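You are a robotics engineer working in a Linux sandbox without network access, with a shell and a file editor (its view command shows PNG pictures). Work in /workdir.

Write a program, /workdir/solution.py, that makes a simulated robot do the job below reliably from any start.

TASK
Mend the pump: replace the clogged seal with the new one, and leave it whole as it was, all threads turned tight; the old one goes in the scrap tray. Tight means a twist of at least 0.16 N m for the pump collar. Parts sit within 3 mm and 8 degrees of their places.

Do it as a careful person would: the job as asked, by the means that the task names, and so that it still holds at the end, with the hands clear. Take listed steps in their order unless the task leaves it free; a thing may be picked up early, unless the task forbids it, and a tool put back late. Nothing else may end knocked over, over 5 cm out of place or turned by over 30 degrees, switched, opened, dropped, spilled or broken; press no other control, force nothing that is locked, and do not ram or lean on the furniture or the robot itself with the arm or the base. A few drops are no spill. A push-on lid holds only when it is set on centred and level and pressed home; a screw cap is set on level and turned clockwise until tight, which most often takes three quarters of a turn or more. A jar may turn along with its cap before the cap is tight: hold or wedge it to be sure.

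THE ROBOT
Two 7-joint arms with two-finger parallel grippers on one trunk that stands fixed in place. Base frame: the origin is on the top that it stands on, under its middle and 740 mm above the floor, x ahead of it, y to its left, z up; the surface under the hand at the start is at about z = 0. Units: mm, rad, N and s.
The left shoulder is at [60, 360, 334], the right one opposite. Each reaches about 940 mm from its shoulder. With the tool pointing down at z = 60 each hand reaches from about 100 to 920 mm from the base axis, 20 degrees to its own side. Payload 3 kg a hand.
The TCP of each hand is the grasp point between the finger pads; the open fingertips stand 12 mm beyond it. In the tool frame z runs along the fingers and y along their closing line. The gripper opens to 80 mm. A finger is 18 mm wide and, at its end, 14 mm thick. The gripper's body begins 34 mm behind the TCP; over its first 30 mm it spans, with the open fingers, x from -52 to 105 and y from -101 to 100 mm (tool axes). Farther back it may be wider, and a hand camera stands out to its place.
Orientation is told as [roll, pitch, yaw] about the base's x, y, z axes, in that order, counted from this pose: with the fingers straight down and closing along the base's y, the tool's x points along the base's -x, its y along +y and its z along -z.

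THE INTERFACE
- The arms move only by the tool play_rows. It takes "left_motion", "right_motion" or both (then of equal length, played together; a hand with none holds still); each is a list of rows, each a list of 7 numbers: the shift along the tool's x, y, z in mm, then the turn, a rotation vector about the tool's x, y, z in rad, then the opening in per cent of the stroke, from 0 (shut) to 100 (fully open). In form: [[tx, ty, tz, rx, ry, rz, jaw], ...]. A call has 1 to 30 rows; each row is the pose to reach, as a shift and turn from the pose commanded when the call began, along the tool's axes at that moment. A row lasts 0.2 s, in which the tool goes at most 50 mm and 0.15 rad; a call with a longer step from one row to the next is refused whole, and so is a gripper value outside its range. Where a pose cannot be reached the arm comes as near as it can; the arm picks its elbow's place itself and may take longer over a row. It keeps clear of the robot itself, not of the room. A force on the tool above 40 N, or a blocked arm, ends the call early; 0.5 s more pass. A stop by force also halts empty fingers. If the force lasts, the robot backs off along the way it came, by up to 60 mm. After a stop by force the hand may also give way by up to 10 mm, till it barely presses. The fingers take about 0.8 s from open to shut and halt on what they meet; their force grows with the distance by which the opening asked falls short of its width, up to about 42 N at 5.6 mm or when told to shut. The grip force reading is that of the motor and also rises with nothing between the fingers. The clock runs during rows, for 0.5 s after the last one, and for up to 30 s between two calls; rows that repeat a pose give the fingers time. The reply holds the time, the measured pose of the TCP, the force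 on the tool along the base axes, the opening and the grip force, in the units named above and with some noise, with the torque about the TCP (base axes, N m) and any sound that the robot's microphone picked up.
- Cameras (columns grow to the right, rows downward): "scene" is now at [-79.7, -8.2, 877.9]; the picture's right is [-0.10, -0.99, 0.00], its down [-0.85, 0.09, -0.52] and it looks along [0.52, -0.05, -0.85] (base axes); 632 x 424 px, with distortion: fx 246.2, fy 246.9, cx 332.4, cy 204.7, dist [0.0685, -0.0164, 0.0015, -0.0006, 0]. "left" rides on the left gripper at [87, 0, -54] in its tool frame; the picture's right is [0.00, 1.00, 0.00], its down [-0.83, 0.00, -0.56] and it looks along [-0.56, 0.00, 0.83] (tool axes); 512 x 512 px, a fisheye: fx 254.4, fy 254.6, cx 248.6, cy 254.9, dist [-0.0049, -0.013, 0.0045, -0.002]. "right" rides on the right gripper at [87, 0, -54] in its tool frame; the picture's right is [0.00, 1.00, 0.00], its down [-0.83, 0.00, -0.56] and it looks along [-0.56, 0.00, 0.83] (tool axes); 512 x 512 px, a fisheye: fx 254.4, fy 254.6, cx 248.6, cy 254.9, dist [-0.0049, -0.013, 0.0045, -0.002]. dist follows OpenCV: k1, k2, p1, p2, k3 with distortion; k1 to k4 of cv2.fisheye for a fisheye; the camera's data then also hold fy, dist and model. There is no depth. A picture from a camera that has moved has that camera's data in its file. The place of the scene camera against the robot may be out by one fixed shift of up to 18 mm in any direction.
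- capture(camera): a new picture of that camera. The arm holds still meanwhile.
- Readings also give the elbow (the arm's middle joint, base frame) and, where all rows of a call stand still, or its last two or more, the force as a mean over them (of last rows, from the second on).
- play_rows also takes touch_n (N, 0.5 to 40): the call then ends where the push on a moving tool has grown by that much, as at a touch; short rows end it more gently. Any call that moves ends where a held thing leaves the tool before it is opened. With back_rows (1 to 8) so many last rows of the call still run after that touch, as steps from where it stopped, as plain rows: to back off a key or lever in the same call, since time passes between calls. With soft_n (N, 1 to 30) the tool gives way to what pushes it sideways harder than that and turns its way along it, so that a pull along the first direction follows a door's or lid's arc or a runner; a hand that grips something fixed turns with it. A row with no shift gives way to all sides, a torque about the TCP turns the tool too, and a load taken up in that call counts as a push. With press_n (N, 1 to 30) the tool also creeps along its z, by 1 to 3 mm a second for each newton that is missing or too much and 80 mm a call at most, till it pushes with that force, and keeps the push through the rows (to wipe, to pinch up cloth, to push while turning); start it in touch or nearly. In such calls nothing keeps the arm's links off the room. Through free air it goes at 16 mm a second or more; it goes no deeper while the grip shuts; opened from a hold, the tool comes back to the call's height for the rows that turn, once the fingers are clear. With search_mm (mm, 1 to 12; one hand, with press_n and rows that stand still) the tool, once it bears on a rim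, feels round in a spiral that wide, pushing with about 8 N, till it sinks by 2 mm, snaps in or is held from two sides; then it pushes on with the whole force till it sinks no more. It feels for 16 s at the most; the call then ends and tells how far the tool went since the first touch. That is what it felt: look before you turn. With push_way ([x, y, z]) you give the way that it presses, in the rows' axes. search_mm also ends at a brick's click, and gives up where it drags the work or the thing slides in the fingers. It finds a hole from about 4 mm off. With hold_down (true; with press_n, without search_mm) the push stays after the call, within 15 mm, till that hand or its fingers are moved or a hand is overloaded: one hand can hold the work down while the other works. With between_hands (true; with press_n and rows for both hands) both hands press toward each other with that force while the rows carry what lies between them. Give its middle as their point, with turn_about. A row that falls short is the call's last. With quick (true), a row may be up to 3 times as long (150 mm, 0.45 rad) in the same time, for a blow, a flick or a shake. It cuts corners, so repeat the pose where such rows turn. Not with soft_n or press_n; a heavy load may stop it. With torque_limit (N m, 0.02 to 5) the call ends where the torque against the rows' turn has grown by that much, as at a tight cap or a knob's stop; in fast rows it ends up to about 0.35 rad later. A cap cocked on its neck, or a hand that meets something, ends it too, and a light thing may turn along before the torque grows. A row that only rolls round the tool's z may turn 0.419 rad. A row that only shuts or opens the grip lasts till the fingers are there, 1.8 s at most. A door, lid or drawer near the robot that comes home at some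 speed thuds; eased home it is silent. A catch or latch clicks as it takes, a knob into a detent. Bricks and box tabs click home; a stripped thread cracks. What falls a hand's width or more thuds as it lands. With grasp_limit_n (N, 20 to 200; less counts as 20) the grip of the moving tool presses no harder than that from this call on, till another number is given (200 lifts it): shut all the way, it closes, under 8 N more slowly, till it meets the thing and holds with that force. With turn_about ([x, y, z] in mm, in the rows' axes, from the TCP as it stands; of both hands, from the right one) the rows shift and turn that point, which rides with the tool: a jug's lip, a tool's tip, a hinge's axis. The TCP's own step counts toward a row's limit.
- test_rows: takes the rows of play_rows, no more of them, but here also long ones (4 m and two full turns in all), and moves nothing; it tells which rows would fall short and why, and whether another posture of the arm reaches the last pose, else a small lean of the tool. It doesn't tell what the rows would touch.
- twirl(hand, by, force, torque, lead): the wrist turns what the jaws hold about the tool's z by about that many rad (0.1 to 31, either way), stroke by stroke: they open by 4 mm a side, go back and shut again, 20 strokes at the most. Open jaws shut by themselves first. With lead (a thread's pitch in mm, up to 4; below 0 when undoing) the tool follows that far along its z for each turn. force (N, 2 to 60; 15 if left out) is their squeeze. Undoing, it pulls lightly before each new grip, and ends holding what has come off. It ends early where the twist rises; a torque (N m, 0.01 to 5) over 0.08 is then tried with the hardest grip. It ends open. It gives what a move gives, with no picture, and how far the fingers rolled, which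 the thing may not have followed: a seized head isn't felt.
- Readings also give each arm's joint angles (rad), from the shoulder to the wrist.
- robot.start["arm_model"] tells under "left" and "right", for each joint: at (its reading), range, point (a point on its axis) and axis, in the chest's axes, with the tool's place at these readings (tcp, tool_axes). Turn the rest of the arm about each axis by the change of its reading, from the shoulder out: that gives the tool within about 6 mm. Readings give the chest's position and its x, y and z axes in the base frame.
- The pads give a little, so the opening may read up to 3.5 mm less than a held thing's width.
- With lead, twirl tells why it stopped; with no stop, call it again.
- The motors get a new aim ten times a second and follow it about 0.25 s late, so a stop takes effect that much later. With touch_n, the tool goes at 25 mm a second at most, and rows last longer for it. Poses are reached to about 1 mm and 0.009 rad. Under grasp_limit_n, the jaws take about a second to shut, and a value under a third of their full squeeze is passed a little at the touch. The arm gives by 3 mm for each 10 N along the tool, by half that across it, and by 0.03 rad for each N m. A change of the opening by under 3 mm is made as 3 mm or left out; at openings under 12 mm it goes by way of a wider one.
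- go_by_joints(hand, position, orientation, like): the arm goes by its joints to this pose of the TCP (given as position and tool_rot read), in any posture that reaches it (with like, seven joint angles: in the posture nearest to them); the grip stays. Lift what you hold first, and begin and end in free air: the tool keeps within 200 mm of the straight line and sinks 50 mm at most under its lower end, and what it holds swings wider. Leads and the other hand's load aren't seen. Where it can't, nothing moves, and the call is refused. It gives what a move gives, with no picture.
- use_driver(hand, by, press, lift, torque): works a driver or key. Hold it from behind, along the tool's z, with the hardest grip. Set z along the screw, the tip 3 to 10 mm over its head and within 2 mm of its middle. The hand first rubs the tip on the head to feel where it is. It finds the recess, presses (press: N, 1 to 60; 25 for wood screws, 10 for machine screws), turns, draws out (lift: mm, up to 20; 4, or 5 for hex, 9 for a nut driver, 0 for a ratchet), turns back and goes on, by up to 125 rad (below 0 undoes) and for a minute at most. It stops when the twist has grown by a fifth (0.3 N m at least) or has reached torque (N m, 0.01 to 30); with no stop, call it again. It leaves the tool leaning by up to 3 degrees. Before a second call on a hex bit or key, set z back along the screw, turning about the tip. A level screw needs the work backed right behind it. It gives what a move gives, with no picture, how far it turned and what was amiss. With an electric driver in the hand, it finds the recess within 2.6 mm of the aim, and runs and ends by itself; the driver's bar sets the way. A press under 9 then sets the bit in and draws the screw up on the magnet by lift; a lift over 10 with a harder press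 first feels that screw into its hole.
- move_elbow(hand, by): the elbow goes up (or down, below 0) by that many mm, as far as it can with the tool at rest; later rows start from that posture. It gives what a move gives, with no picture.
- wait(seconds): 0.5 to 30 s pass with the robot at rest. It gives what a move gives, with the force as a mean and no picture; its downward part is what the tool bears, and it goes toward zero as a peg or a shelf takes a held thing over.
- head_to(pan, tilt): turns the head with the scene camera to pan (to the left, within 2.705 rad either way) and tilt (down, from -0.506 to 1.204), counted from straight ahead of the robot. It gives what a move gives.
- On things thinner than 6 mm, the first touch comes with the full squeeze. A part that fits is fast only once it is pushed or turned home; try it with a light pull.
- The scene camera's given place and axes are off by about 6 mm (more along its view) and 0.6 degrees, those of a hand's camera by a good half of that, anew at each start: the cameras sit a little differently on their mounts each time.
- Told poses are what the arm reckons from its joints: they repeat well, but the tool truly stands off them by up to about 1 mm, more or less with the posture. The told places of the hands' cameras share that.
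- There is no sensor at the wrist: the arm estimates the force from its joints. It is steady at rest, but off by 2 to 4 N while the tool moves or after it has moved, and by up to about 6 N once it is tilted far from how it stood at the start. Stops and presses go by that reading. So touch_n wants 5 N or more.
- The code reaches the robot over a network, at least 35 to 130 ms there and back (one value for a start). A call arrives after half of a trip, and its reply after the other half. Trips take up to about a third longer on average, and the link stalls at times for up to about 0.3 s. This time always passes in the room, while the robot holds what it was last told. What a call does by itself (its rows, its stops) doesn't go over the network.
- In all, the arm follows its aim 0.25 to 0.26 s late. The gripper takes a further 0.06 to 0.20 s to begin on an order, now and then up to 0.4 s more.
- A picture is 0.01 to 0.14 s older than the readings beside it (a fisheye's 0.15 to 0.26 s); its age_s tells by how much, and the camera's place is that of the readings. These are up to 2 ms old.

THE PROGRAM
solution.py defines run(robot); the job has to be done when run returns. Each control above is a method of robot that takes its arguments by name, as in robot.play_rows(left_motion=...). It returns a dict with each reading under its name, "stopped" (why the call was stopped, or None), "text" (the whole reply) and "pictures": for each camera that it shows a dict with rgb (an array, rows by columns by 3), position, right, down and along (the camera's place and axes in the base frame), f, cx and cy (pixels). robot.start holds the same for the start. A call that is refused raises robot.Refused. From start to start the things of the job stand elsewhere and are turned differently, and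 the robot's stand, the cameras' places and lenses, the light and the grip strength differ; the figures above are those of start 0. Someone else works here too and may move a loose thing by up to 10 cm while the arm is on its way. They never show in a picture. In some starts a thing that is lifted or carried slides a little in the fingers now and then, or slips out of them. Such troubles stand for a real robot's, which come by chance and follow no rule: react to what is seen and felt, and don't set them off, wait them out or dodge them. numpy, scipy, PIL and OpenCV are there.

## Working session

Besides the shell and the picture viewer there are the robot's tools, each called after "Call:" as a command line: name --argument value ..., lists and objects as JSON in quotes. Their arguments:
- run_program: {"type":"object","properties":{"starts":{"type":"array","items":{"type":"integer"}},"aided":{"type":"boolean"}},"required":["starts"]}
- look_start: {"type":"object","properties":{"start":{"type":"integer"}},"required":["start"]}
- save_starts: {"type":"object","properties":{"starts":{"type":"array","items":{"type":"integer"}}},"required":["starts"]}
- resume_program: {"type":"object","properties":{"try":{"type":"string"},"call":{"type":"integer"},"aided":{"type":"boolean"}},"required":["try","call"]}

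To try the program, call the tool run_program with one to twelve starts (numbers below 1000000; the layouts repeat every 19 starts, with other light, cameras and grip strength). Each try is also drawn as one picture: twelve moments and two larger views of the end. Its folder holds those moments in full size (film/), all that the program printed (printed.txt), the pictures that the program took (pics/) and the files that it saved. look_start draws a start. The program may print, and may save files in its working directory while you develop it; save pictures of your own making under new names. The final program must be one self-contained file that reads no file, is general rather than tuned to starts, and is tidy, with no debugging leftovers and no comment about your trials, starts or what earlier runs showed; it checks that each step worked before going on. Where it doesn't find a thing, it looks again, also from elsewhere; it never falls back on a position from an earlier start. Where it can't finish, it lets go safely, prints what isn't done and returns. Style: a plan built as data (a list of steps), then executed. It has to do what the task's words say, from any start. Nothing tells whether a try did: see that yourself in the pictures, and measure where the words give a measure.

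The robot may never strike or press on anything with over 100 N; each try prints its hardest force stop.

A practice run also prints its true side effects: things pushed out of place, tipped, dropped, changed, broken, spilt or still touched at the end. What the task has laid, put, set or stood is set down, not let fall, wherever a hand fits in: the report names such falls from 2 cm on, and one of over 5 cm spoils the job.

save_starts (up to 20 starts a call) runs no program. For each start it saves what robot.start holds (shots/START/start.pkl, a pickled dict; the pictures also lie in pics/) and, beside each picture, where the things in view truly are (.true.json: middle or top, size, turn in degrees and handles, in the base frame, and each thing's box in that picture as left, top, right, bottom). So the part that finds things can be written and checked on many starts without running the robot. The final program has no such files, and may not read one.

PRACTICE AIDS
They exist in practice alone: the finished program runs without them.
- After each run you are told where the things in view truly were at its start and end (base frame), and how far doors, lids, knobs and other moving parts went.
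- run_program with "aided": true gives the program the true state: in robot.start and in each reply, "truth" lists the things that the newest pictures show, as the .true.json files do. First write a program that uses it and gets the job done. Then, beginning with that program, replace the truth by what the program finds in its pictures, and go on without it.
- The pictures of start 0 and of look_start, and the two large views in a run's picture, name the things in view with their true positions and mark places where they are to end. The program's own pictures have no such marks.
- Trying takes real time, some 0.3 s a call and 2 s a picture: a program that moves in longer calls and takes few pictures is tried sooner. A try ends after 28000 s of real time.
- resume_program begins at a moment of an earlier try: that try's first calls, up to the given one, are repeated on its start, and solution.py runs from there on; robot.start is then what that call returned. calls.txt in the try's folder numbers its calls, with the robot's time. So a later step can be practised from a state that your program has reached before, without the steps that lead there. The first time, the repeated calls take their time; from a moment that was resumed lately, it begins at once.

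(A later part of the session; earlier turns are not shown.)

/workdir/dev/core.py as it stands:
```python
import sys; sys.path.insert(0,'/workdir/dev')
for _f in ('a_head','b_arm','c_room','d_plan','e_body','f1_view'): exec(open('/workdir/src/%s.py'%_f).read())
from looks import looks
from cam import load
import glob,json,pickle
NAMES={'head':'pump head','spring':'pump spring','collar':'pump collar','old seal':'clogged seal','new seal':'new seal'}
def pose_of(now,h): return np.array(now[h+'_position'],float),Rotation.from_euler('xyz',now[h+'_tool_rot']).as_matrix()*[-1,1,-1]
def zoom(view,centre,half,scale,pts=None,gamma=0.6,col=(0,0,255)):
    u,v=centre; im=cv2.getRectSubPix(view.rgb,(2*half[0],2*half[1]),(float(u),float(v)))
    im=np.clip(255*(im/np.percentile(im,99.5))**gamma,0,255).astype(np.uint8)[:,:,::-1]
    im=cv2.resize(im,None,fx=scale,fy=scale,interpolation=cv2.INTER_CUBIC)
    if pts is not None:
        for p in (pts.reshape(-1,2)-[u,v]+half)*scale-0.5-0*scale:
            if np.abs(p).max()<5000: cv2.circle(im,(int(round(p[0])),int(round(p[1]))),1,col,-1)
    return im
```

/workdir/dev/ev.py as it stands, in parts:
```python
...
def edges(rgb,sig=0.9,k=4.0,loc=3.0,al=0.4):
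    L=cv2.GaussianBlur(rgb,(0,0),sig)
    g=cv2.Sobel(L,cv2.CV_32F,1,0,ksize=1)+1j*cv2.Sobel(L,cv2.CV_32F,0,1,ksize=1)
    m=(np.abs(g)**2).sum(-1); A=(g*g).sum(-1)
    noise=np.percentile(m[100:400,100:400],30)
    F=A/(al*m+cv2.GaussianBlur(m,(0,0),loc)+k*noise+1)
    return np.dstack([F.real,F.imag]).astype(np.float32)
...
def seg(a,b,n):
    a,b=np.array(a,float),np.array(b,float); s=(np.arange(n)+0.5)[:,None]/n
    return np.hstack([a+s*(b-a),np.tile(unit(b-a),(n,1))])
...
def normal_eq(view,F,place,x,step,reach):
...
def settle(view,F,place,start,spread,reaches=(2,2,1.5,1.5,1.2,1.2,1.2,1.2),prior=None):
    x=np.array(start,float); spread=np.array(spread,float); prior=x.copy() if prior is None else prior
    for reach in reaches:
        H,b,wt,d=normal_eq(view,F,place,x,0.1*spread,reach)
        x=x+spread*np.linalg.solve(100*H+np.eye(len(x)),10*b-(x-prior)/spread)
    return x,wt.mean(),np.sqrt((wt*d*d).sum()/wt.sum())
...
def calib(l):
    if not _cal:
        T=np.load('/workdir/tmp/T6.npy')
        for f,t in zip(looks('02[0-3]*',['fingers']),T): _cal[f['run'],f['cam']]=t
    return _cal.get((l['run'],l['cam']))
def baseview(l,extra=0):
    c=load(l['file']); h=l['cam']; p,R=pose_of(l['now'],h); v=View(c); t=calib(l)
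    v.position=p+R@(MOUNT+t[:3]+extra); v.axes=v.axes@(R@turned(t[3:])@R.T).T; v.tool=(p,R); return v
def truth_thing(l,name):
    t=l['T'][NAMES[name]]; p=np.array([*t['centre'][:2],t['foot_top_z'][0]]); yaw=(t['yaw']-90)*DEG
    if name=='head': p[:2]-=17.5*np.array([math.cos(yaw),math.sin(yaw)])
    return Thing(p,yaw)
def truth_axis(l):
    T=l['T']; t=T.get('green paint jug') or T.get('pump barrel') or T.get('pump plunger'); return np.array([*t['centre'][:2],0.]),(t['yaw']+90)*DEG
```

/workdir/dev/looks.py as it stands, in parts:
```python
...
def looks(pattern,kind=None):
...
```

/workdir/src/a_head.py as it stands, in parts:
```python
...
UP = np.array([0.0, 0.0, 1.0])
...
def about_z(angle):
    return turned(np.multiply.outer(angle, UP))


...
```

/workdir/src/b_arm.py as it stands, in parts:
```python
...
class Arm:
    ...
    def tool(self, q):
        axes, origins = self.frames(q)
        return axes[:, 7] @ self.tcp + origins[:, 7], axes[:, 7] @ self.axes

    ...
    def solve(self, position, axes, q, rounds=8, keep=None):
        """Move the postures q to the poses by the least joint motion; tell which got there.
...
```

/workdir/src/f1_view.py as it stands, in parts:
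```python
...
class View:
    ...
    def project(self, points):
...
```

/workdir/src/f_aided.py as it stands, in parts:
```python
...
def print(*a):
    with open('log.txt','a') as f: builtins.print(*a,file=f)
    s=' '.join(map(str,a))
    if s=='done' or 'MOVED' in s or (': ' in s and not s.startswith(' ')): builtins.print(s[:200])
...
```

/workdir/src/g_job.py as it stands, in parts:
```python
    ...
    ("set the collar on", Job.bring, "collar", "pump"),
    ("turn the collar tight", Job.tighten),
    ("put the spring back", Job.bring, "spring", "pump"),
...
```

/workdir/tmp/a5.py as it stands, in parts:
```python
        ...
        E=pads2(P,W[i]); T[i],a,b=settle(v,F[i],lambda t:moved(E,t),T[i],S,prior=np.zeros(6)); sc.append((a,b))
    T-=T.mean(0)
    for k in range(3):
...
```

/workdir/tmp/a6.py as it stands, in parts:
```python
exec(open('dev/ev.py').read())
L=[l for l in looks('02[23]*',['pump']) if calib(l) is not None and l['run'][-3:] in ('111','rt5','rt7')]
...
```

View /workdir/tmp/m1.png

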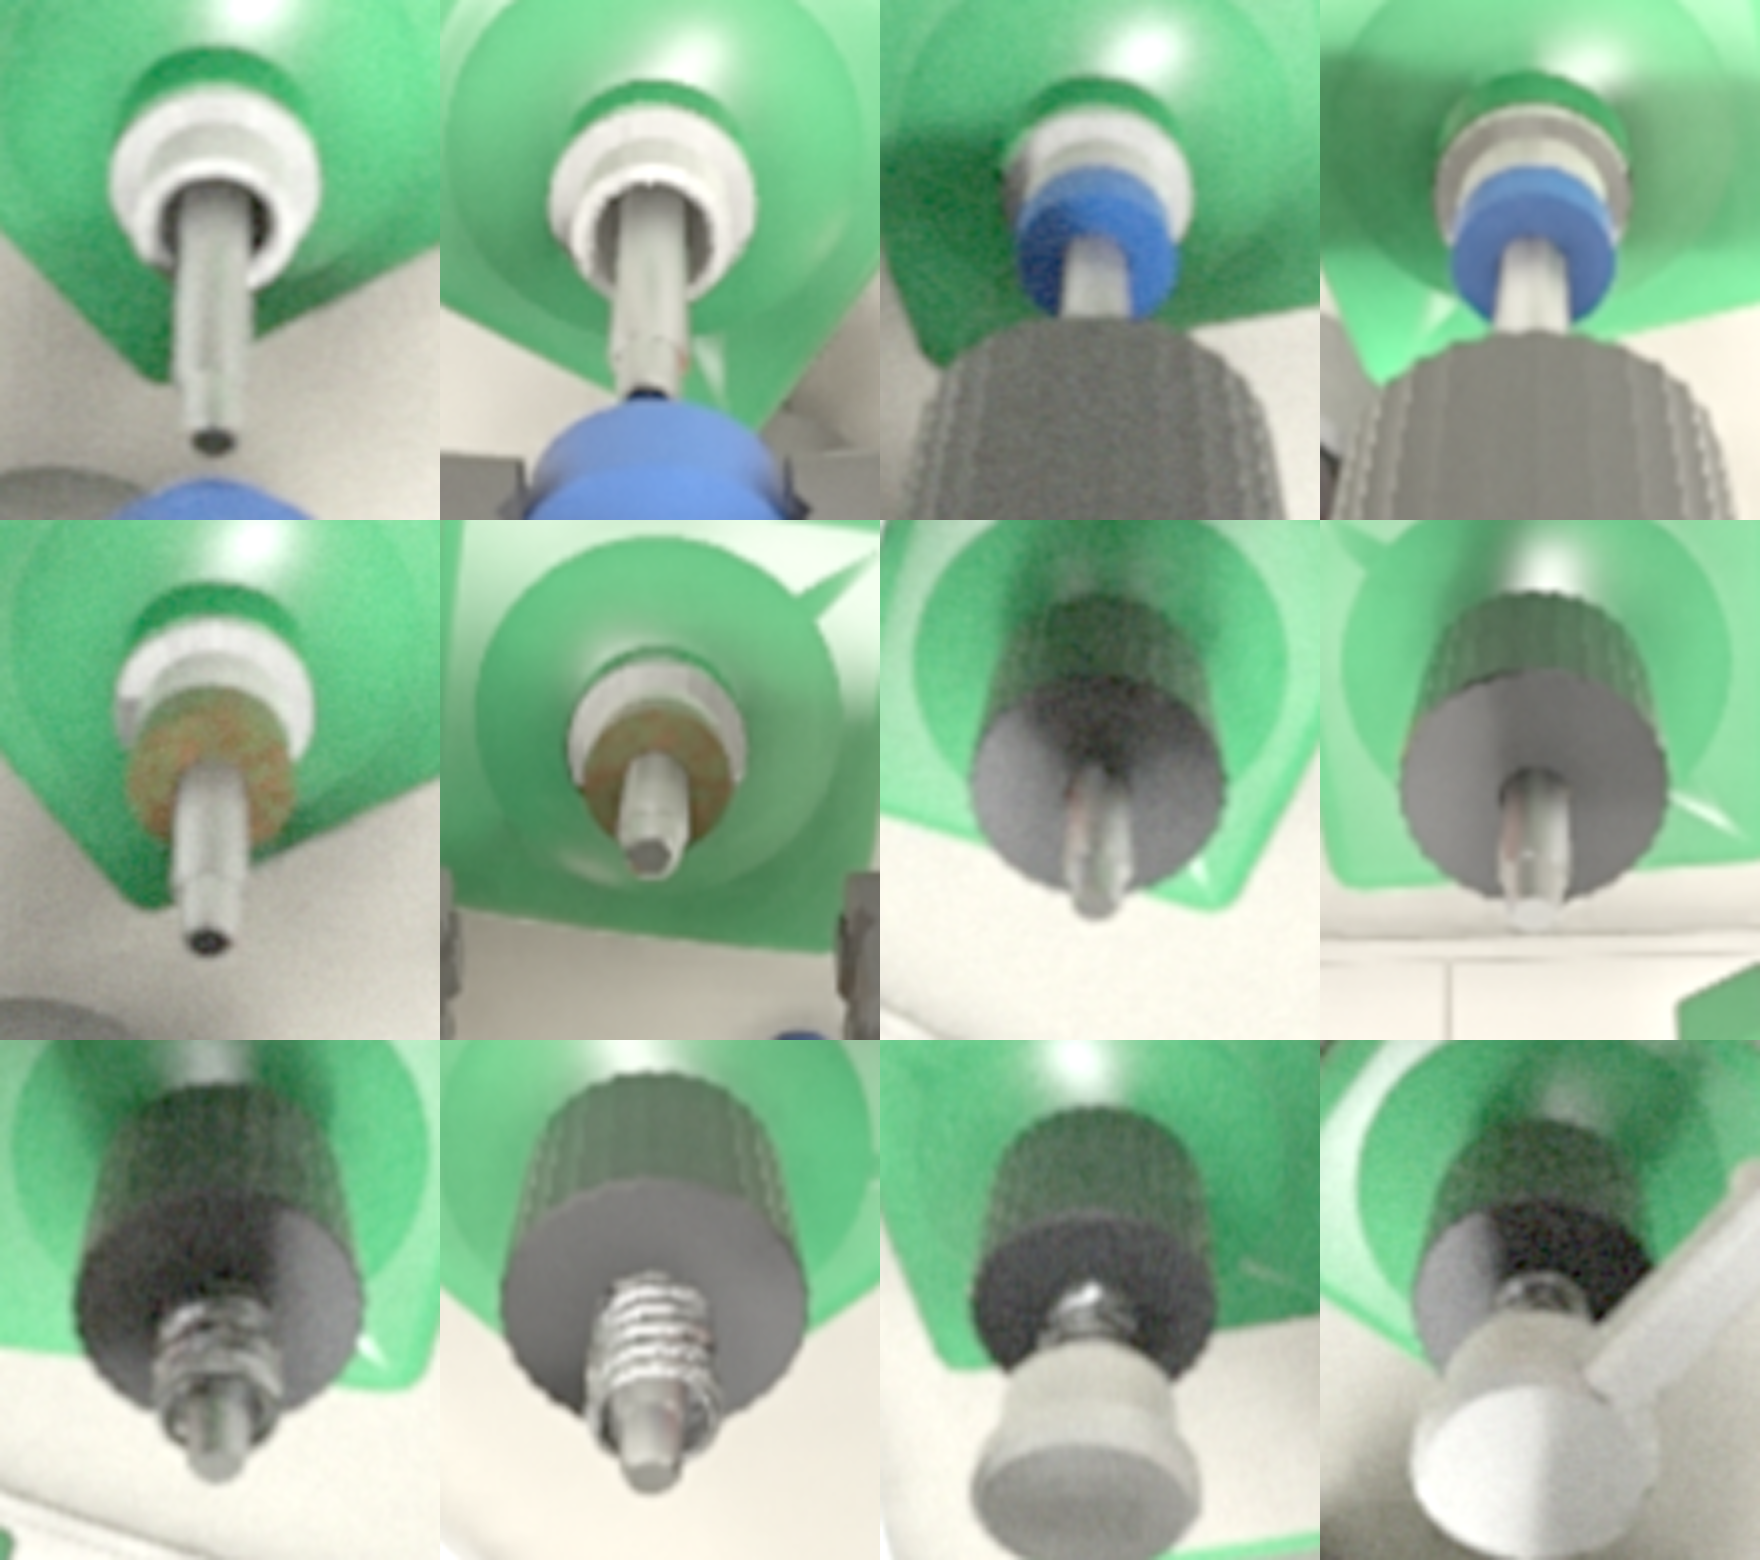

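```bash
cd /workdir; export OMP_NUM_THREADS=1; cat >> dev/ev.py <<'E'
def rims(rings,eye,counts=None):
    "all lines of the cylinders (no visibility), with ring index"
    out=[]; az=math.atan2(eye[1],eye[0])
    for i,(r,lo,hi) in enumerate(rings):
        r0,l0,h0=(counts or rings)[i]
        n=int(r0*3)+6; a=az+np.arange(n)*math.tau/n; c=np.column_stack([np.cos(a),np.sin(a),0*a]); t=np.cross(UP,c)
        for z in ((lo,hi) if h0>l0 else (hi,)): out.append(np.hstack([r*c+z*UP,t]))
        d=math.hypot(*eye[:2])
        if h0-l0>3 and d>r0+3:
            for s in (-1,1):
                b=az+s*math.acos(min(r/d,1)); e=r*np.array([math.cos(b),math.sin(b),0]); out.append(seg(e+lo*UP,e+hi*UP,int((h0-l0)/3)))
    return np.vstack(out)
def shown(rings,eye,P):
    ok=np.ones(len(P),bool); way=eye-P
    for r,lo,hi in rings:
        if hi<=lo: continue
        ends=np.sort((np.array([[lo+0.1],[hi-0.1]])-P[:,2])/way[:,2],0).clip(0,1)
        t=np.clip(-(P[:,:2]*way[:,:2]).sum(1)/(way[:,:2]**2).sum(1),*ends)
        ok&=(ends[1]<=ends[0])|(np.linalg.norm(P[:,:2]+t[:,None]*way[:,:2],axis=1)>r-0.1)
    return ok
E
cat > tmp/a7.py <<'E'
exec(open('dev/ev.py').read())
L=[l for l in looks('02[23]*',['pump','part']) if calib(l) is not None]
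def fit(ls,centre,rings,free,name):
    rings=np.array(rings,float); x0=rings.ravel().copy(); base=[tuple(r) for r in rings]
    D=[]
    for l in ls:
        v=baseview(l); D.append([v,edges(v.rgb),centre(l),np.zeros(3)])
    def R(x):
        y=x0.copy()
        for k,idx in enumerate(free): y[list(idx)]=x[k]
        return [tuple(r) for r in y.reshape(-1,3)]
    x=np.array([x0[i[0]] for i in free])
    for it in range(6):
        H,b=0,0; sc=[]
        for d in D:
            v,F,c,_=d; eye=v.position-c; E=rims(R(x),eye,base); ok=shown(R(x),eye,E[:,:3]); E=E[ok]
            d[3],w,rms=settle(v,F,lambda t:(E[:,:3]+c+t[:,None],np.repeat(E[None,:,3:],len(t),0)),d[3],[1.5,1.5,.01],reaches=(2,1.5,1.2,1.2),prior=np.zeros(3)); sc.append((w,rms))
            def pl(xs):
                Es=np.array([rims(R(q),eye,base)[ok] for q in xs]); return Es[...,:3]+c+d[3],Es[...,3:]
            h,g,_,_=normal_eq(v,F,pl,x,np.full(len(x),0.1),1.5 if it<3 else 1.1); H=H+h; b=b+g
        x=x+0.15*np.linalg.solve(H+np.eye(len(x)),b)
    e=np.array([d[3]@d[0].tool[1] for d in D])
    print(name,len(ls),np.array(R(x)).round(1).tolist(),np.mean(sc,0),np.min(sc,0),'err tool',e.mean(0),e.std(0),np.abs(e).max(0))
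    out=[]
    for v,F,c,t in D[::len(D)//3][:3]:
        eye=v.position-c; E=rims(R(x),eye,base); E=E[shown(R(x),eye,E[:,:3])]; px=v.project(E[:,:3]+c+t)
        out.append(zoom(v,px.mean(0),(50,55),3,px,gamma=0.5))
    return np.vstack(out)
pump=lambda key:[l for l in L if l['what'][0]=='pump' and l['what'][2]==key]
part=lambda n:[l for l in L if l['what'][0]=='part' and l['what'][1]==n and NAMES[n] in l['T'] and np.linalg.norm(truth_thing(l,n).place-l['what'][2])<20]
ax=lambda l:truth_axis(l)[0]
out=[fit(pump([]),ax,[(16,82,92),(17,92,94),(12,94,107),(9.3,107,107),(5,100,143),(2.8,152,152)],[(0,),(1,),(3,),(2,4),(5,7),(6,),(9,),(12,),(14,),(15,)],'bare'),
 fit(pump(['old seal']),ax,[(16,82,92),(17,92,94),(12,94,107),(13,107,117),(5,117,143),(2.8,152,152)],[(0,),(1,),(3,),(2,4),(5,7),(6,),(9,),(10,8),(11,13),(12,),(14,),(15,)],'seal'),
 fit(pump(['old seal','collar']),ax,[(21.5,80,120),(5,120,143),(2.8,152,152)],[(0,),(1,),(2,4),(3,),(5,),(6,)],'collar'),
 fit(pump(['old seal','collar','spring','head']),ax,[(21.5,80,120),(9,120,143),(14,143,157),(17,157,165)],[(0,),(1,),(2,4),(3,),(6,),(7,5),(8,10),(9,),(11,)],'head'),
 fit(part('new seal'),lambda l:truth_thing(l,'new seal').place,[(8.5,0,6),(13,6,16),(5.5,16,16)],[(3,),(4,2),(5,7,8),(6,)],'new seal'),
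 fit(part('collar'),lambda l:truth_thing(l,'collar').place,[(21.5,0,40),(5.5,40,40)],[(0,),(1,),(2,4,5),(3,)],'collar t'),
 fit(part('head'),lambda l:truth_thing(l,'head').place,[(14,0,14),(17,14,22)],[(0,),(1,),(2,4),(3,),(5,)],'head t')]
cv2.imwrite('tmp/m1.png',np.hstack(out))
E
time python3 tmp/a7.py
```

```text
bare 14 [[13.6, 82.9, 92.0], [17.8, 92.0, 91.7], [11.4, 91.7, 107.0], [10.1, 107.0, 107.0], [4.9, 100.0, 142.8], [2.7, 152.0, 152.0]] [0.57 0.69] [0.33 0.62] err tool [-0.45 -0.95 -0.05] [0.47 0.56 0.37] [1.33 1.84 1.2 ]
seal 15 [[13.8, 83.2, 92.3], [17.6, 92.3, 92.7], [12.0, 92.7, 106.8], [13.0, 106.8, 116.6], [5.1, 116.6, 143.1], [2.8, 152.0, 152.0]] [0.69 0.41] [0.64 0.3 ] err tool [-0.27 -0.89 -0.09] [0.39 0.57 0.14] [0.76 2.06 0.41]
collar 16 [[22.1, 80.2, 120.1], [5.3, 120.1, 142.1], [3.0, 152.0, 152.0]] [0.7  0.44] [0.59 0.31] err tool [ 0.61 -0.88  0.  ] [0.59 0.35 0.  ] [1.89 1.52 0.01]
head 36 [[22.1, 80.6, 120.7], [7.7, 120.7, 144.6], [14.1, 144.6, 159.9], [17.1, 159.9, 163.9]] [0.63 0.43] [0.4  0.34] err tool [ 0.49 -0.76 -0.05] [0.56 0.32 0.14] [2.18 1.67 0.59]
new seal 15 [[8.5, 0.0, 5.9], [13.1, 5.9, 15.9], [5.3, 15.9, 15.9]] [0.85 0.2 ] [0.64 0.16] err tool [-0.07 -0.73 -0.09] [0.55 0.47 0.19] [1.07 1.48 0.51]
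collar t 17 [[22.1, 0.2, 40.3], [5.5, 40.3, 40.3]] [0.8 0.4] [0.71 0.3 ] err tool [ 0.43 -0.6  -0.  ] [0.61 0.45 0.  ] [1.45 1.58 0.  ]
head t 14 [[14.1, 1.1, 16.3], [17.1, 16.3, 20.5]] [0.63 0.44] [0.42 0.31] err tool [ 0.4  -0.72 -0.01] [0.64 0.37 0.04] [2.26 1.21 0.12]
real	0m9.626s
user	0m7.740s
sys	0m0.262s
```

View /workdir/tmp/m1.png

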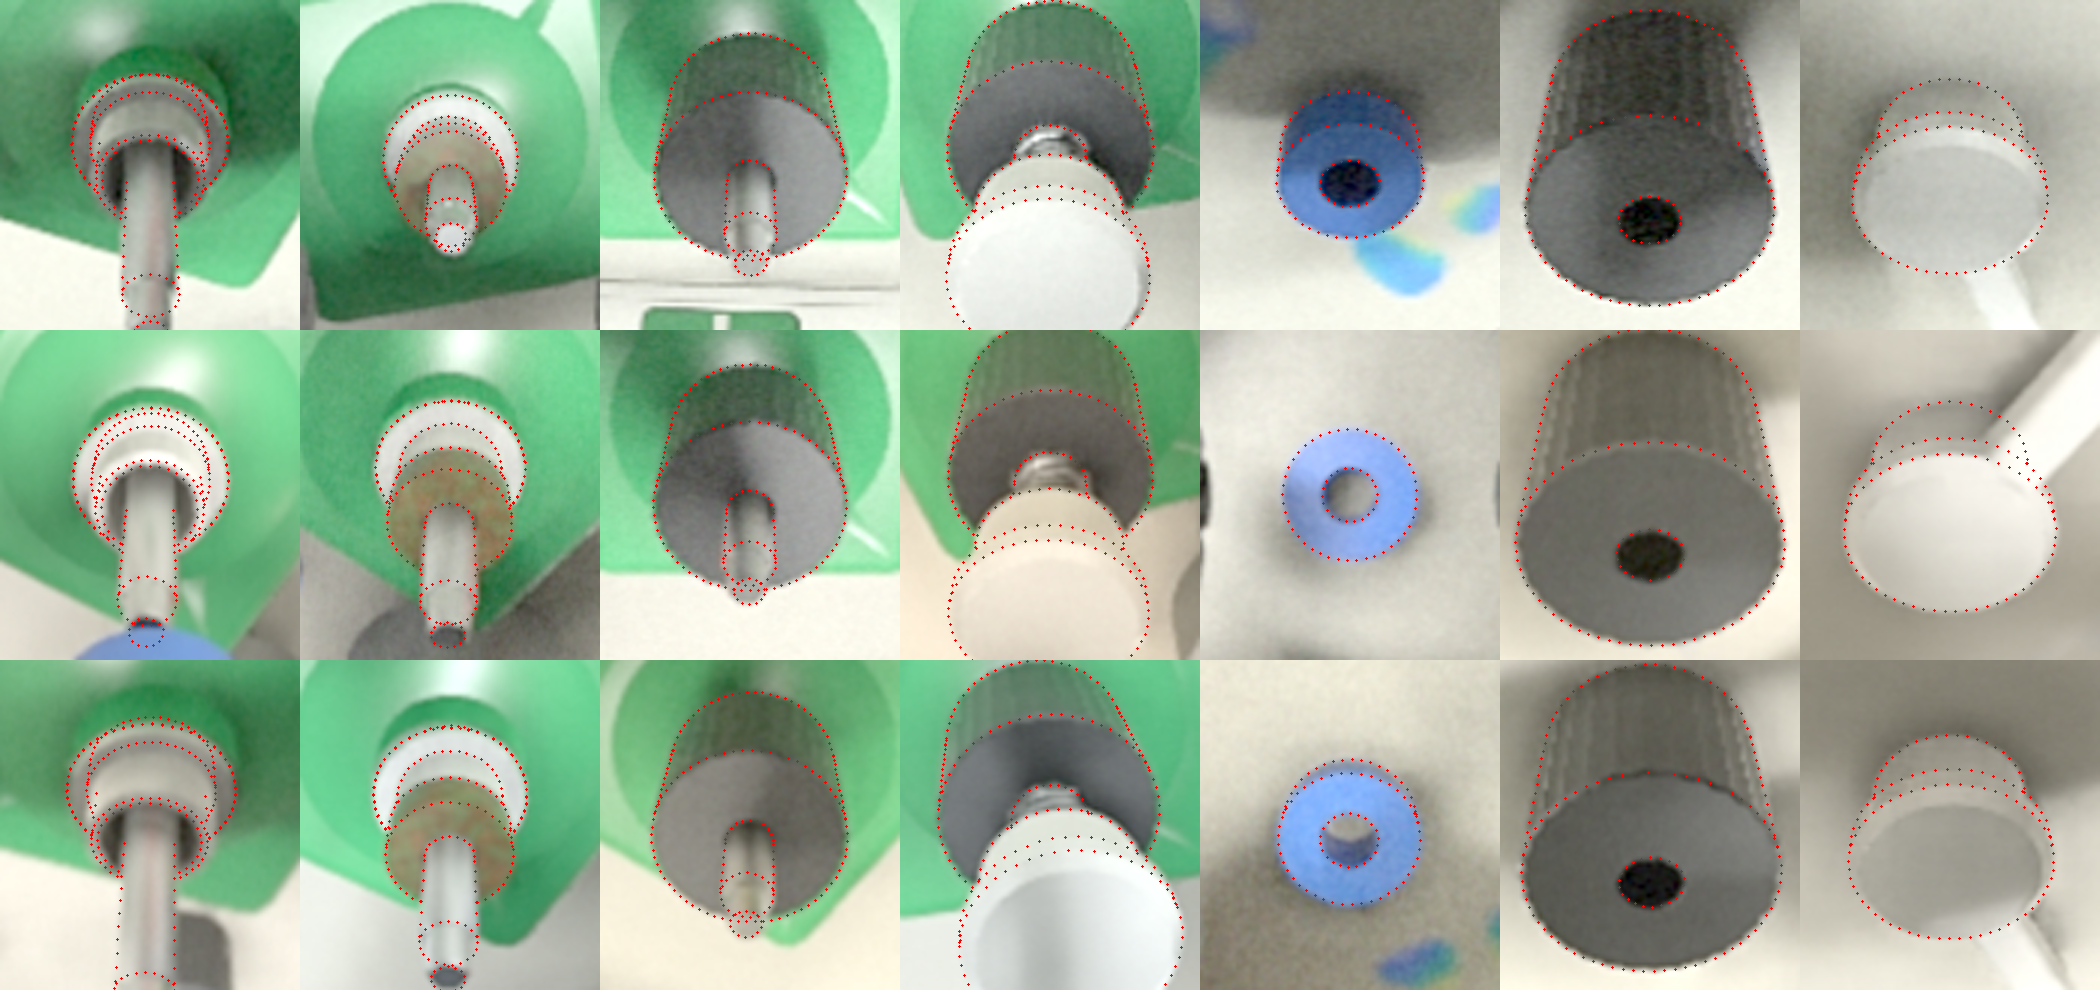

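```bash
cd /workdir; export OMP_NUM_THREADS=1; sed -i 's/T-=T.mean(0)/print(T.mean(0)); T-=T.mean(0)*[1,0,1,0,1,0]/' tmp/a5.py; python3 tmp/a5.py | head -12 | tail -2
python3 - <<'E'
s=open('tmp/a7.py').read()
i=s.index('out=[fit(pump')
s=s[:i]+'''out=[fit(pump([]),ax,[(17,83,92.5),(12,92.5,107),(10,107,107),(5,107,143),(2.8,152,152)],[(0,),(1,),(2,4),(3,),(6,),(9,),(10,),(11,),(12,)],'bare'),
 fit(pump(['old seal']),ax,[(17,83,92.5),(12,92.5,107),(13,107,117),(5,117,143),(2.8,152,152)],[(0,),(1,),(2,4),(3,),(6,),(7,5),(8,10),(9,),(11,),(12,)],'seal'),
 fit(pump(['old seal','collar']),ax,[(22,80,120),(5,120,143),(2.8,152,152)],[(0,),(1,),(2,4),(3,),(5,),(6,)],'collar'),
 fit(pump(['old seal','collar','spring','head']),ax,[(22,80,120),(9,120,143),(14,143,157),(17,157,163),(15.3,165,165)],[(0,),(1,),(2,4),(3,),(6,),(7,5),(8,10),(9,),(11,),(12,),(13,14)],'head'),
 fit(part('new seal'),lambda l:truth_thing(l,'new seal').place,[(8.5,0,6),(13,6,16),(5.5,16,16)],[(3,),(4,2),(5,7,8),(6,)],'new seal'),
 fit(part('collar'),lambda l:truth_thing(l,'collar').place,[(22,0,40),(5.5,40,40)],[(0,),(1,),(2,4,5),(3,)],'collar t'),
 fit(part('head'),lambda l:truth_thing(l,'head').place,[(14,0,14),(17,14,20),(15.3,22,22)],[(0,),(1,),(2,4),(3,),(5,),(6,),(7,8)],'head t')]
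cv2.imwrite('tmp/m1.png',np.hstack(out))
'''
open('tmp/a7.py','w').write(s)
E
python3 tmp/a7.py
cat > tmp/a8.py <<'E'
exec(open('dev/ev.py').read())
L=[l for l in looks('02[23]*',['part','held']) if calib(l) is not None]
out=[]
for l in [l for l in L if l['what'][1]=='head'][:12]:
    v=baseview(l); t=truth_thing(l,'head'); c=t.place+about_z(t.yaw)@[18,0,12]
    out.append(zoom(v,v.project(c),(80,80),3,gamma=0.8))
cv2.imwrite('tmp/m2.png',np.vstack([np.hstack(out[i:i+4]) for i in (0,4,8)]))
E
python3 tmp/a8.py
```

```text
[-0.    0.47 -0.   -0.    0.   -0.  ]
[ 0.3   9.72  9.89  8.88  0.58  0.52  8.76  9.   -5.45 -6.12 -5.98 -1.5 ] [0.98 0.13] [0.95 0.1 ] [3.09 1.49 3.97 0.17 0.05 0.16]
bare 14 [[17.6, 87.2, 90.3], [11.1, 90.3, 107.0], [10.5, 107.0, 107.0], [5.0, 107.1, 142.7], [2.7, 152.0, 152.0]] [0.6  0.65] [0.3  0.52] err tool [-0.87 -0.34 -0.04] [0.54 0.6  0.36] [1.67 1.4  1.02]
seal 15 [[17.4, 87.4, 91.4], [11.9, 91.4, 106.3], [13.1, 106.3, 116.1], [5.1, 116.1, 143.0], [2.8, 152.0, 152.0]] [0.68 0.51] [0.62 0.44] err tool [-0.61 -0.3  -0.12] [0.34 0.56 0.15] [1.06 1.48 0.47]
collar 16 [[22.1, 80.0, 119.9], [5.3, 119.9, 142.0], [3.0, 152.0, 152.0]] [0.7  0.43] [0.59 0.3 ] err tool [ 0.5  -0.28  0.  ] [0.59 0.35 0.  ] [1.78 0.92 0.01]
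head 36 [[22.4, 79.0, 119.4], [7.7, 119.4, 143.7], [14.2, 143.7, 159.2], [17.2, 159.2, 163.0], [15.4, 165.3, 165.3]] [0.62 0.47] [0.45 0.38] err tool [-0.28 -0.17 -0.02] [0.54 0.32 0.1 ] [1.36 1.   0.36]
new seal 15 [[8.5, 0.0, 5.9], [13.1, 5.9, 15.9], [5.3, 15.9, 15.9]] [0.85 0.2 ] [0.63 0.15] err tool [-0.07 -0.16 -0.09] [0.55 0.47 0.19] [1.07 0.9  0.51]
collar t 17 [[22.2, 0.0, 40.1], [5.5, 40.1, 40.1]] [0.8 0.4] [0.71 0.3 ] err tool [ 0.27 -0.02 -0.  ] [0.61 0.45 0.  ] [1.3  1.01 0.  ]
head t 14 [[14.3, 0.4, 15.7], [17.3, 15.7, 19.5], [15.4, 21.9, 21.9]] [0.62 0.52] [0.46 0.44] err tool [-0.37 -0.1  -0.04] [0.64 0.35 0.12] [1.55 0.66 0.38]
```

View /workdir/tmp/m2.png

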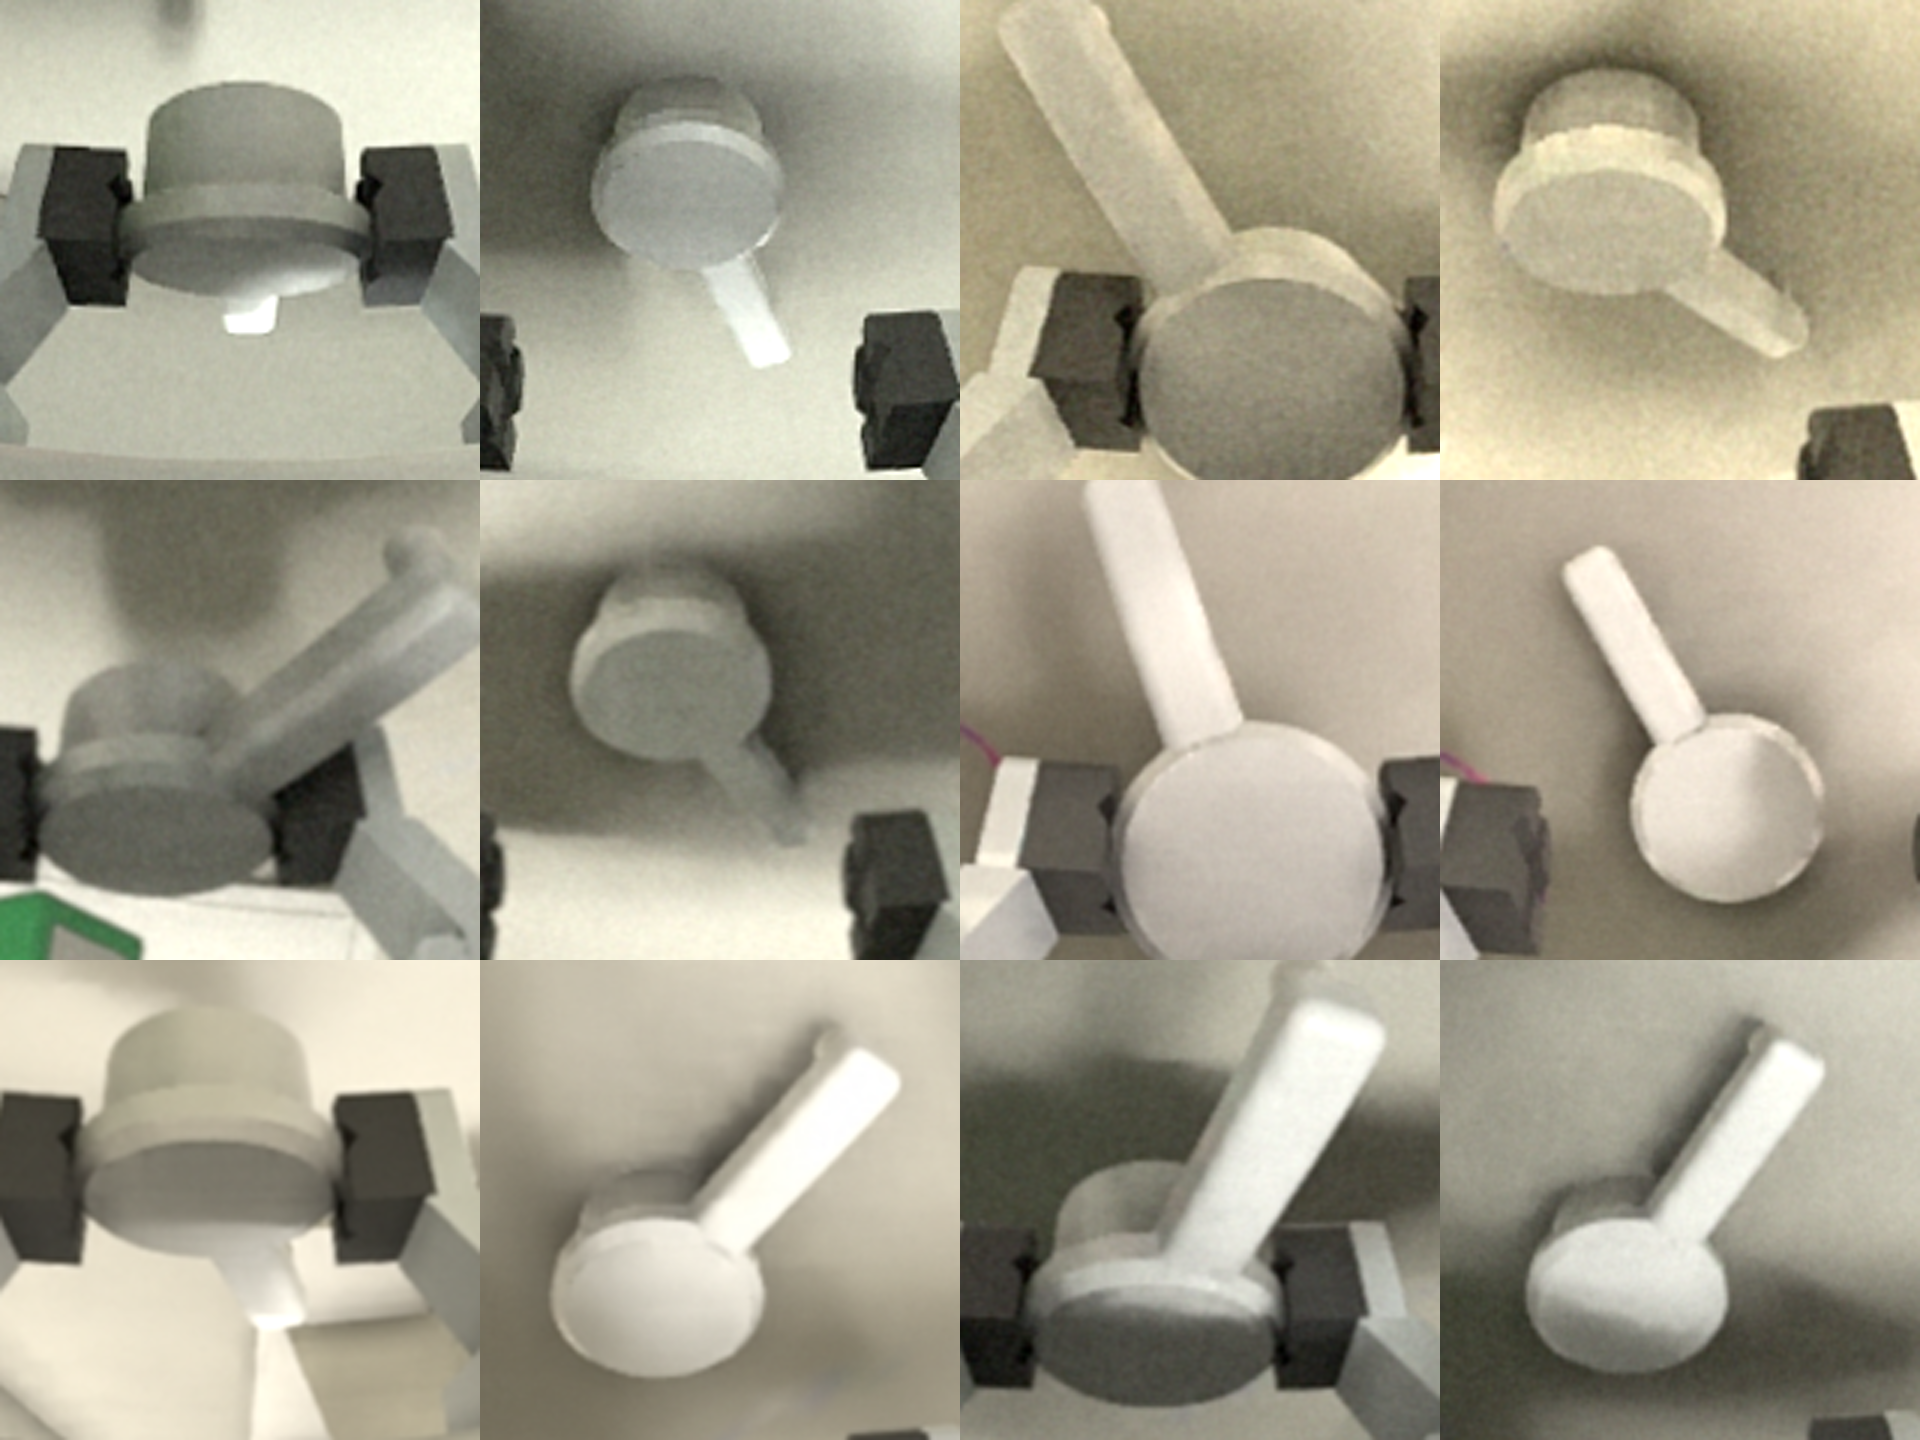

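```bash
cd /workdir; export OMP_NUM_THREADS=1; cat > tmp/a9.py <<'E'
exec(open('dev/ev.py').read())
L=[l for l in looks('02[23]*',['part','held','pump']) if calib(l) is not None and 'pump spring' in l['T']]
out=[]
for l in [l for l in L if l['what'][:2]==['part','spring']][:8]+[l for l in L if l['what'][:2]==['held','spring']][:4]+[l for l in L if l['what'][:2]==['part','collar']][:12]:
    v=baseview(l); t=truth_thing(l,'spring'); c=t.place+11*UP
    E=rims([(8.3,0.7,21.3)],v.position-t.place); E=E[shown([(8.3,0.7,21.3)],v.position-t.place,E[:,:3])]
    out.append(zoom(v,v.project(c),(40,40),4,v.project(E[::2,:3]+t.place),gamma=0.8))
out+=[out[0]*0]*(24-len(out))
cv2.imwrite('tmp/m2.png',np.vstack([np.hstack(out[i:i+6]) for i in (0,6,12,18)]))
E
python3 tmp/a9.py
```

```text
(no output)
```

View /workdir/tmp/m2.png

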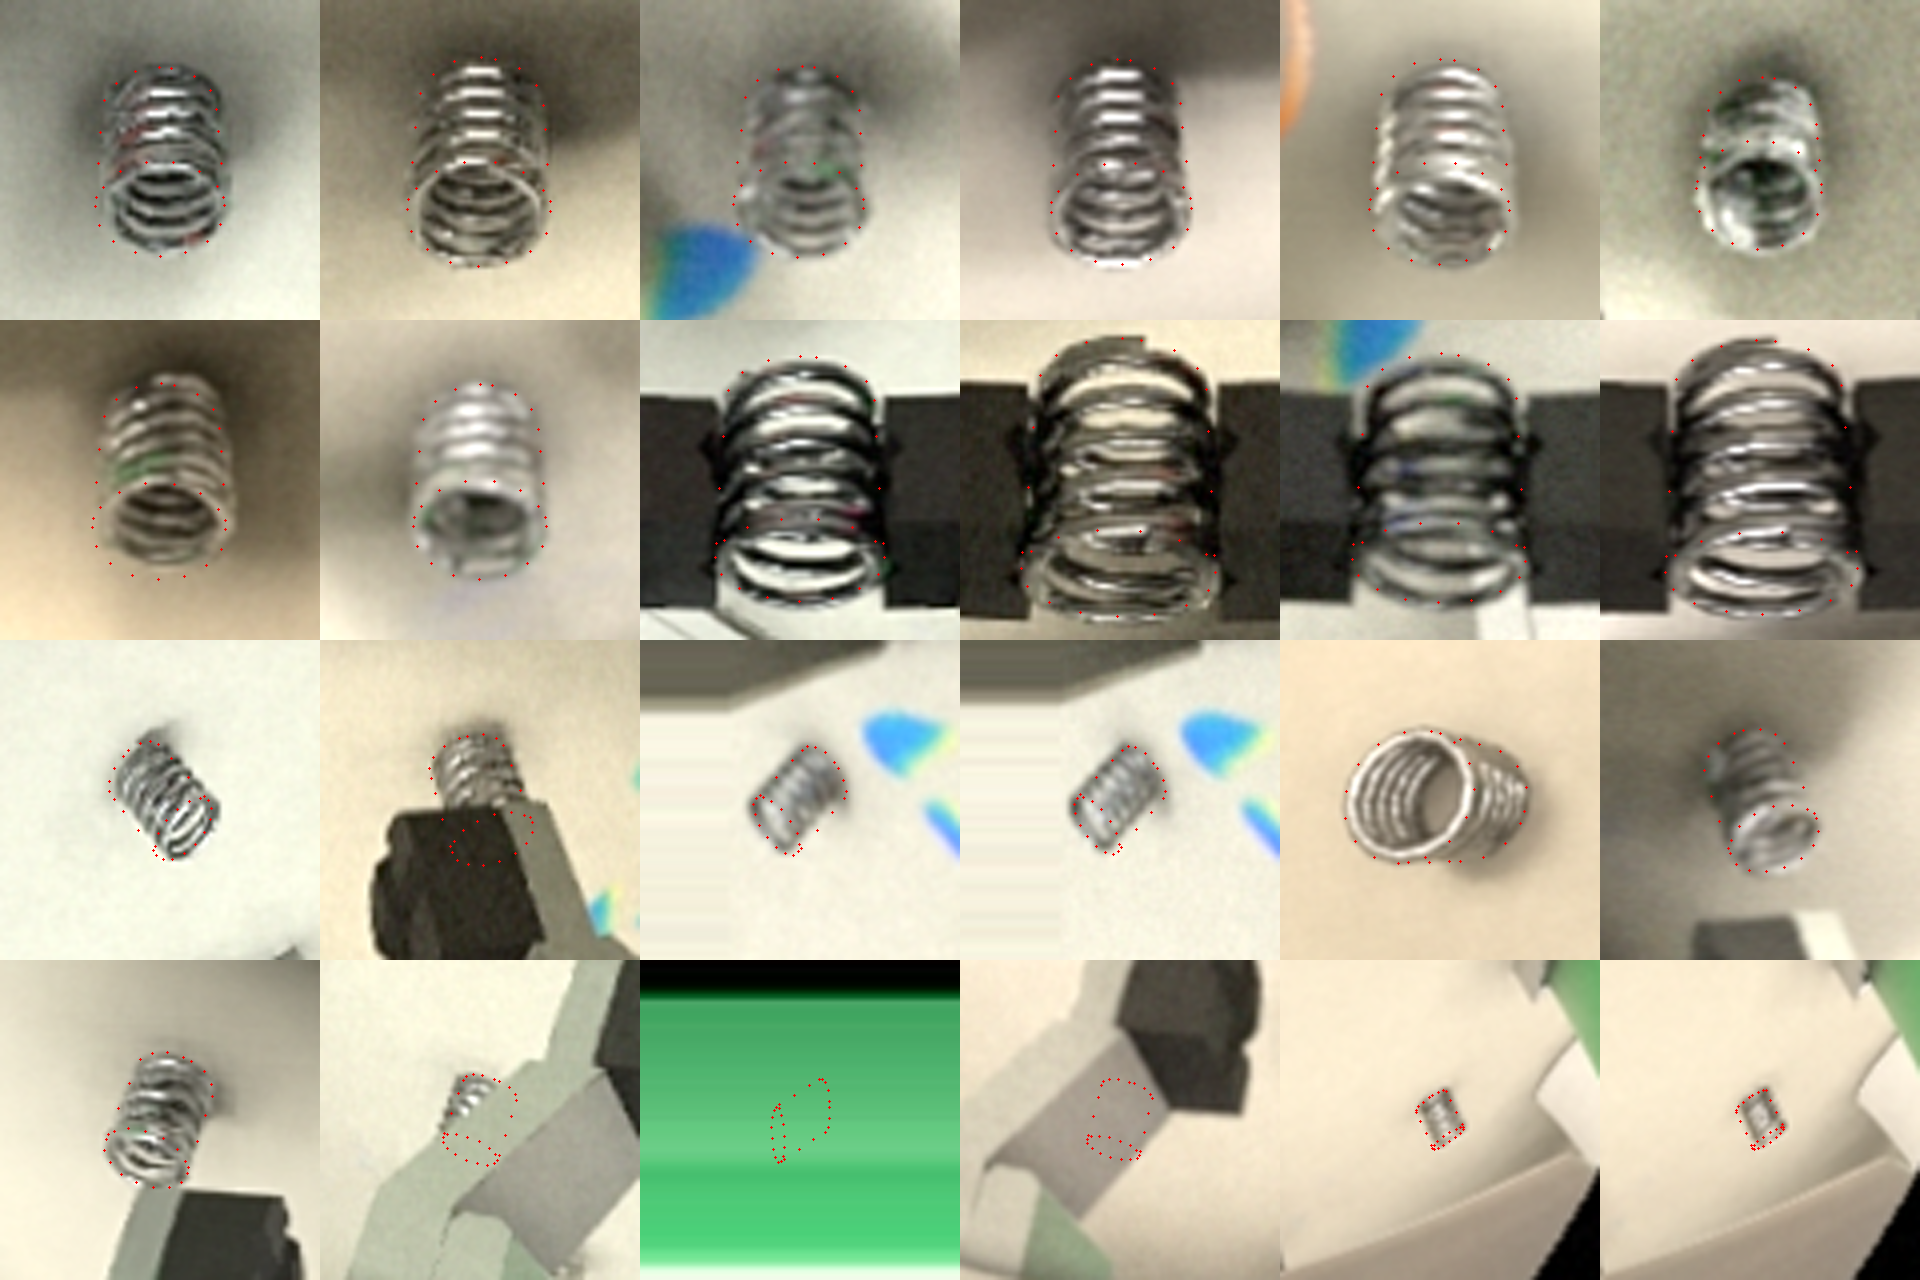

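```bash
cd /workdir; export OMP_NUM_THREADS=1; cat > tmp/a10.py <<'E'
exec(open('dev/ev.py').read())
for l in looks('02[0-3]*',['held','pump']):
    w=l['what']; h=w[1:] if w[0]=='held' else w[1]
    if not h or NAMES[h[0]] not in l['T']: continue
    p,R=pose_of(l['now'],l['cam']); t=truth_thing(l,h[0]); d=t.place-(p+R@h[1]); tilt=l['T'][NAMES[h[0]]]['tilt']
    if np.abs(d).max()>1.5 or tilt>1: print(l['run'],w[0],h[0],'base',d,'tool',d@R,'tilt',tilt,'pitch',round(math.degrees(math.acos(-R[2,2]))))
E
python3 tmp/a10.py; grep -h -i "slid\|slip" runs/02*/log.txt runs/02*/printed.txt | sort | uniq -c | head
```

```text
020_start7 held head base [ 0.09  0.09 -3.1 ] tool [-0.14  0.    3.1 ] tilt 3 pitch 0
020_start7 held collar base [-0.12 -1.64  0.4 ] tool [ 1.47  0.73 -0.4 ] tilt 0 pitch 0
022_start13 held head base [ 1.68 -0.24  0.3 ] tool [-1.37 -1.04  0.05] tilt 0 pitch 15
022_start7 held head base [-0.16  0.63 -2.8 ] tool [-0.64  0.22  2.8 ] tilt 1 pitch 0
022_start9 held collar base [ 0.48 -0.89 -3.1 ] tool [0.89 0.5  3.1 ] tilt 1 pitch 0
023_start103 held collar base [ 1.67 -0.24 -1.1 ] tool [0.24 1.68 1.09] tilt 0 pitch 0
023_start107 pump head base [ 0.33 -0.11 -2.5 ] tool [ 0.34 -0.08  2.5 ] tilt 3 pitch 0
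023_start114 held collar base [-0.37  0.24 -2.3 ] tool [-0.42 -0.17  2.3 ] tilt 0 pitch 0
023_start115 held old seal base [ 0.56 -0.51 -2.9 ] tool [-1.43 -0.27  2.62] tilt 0 pitch 15
```

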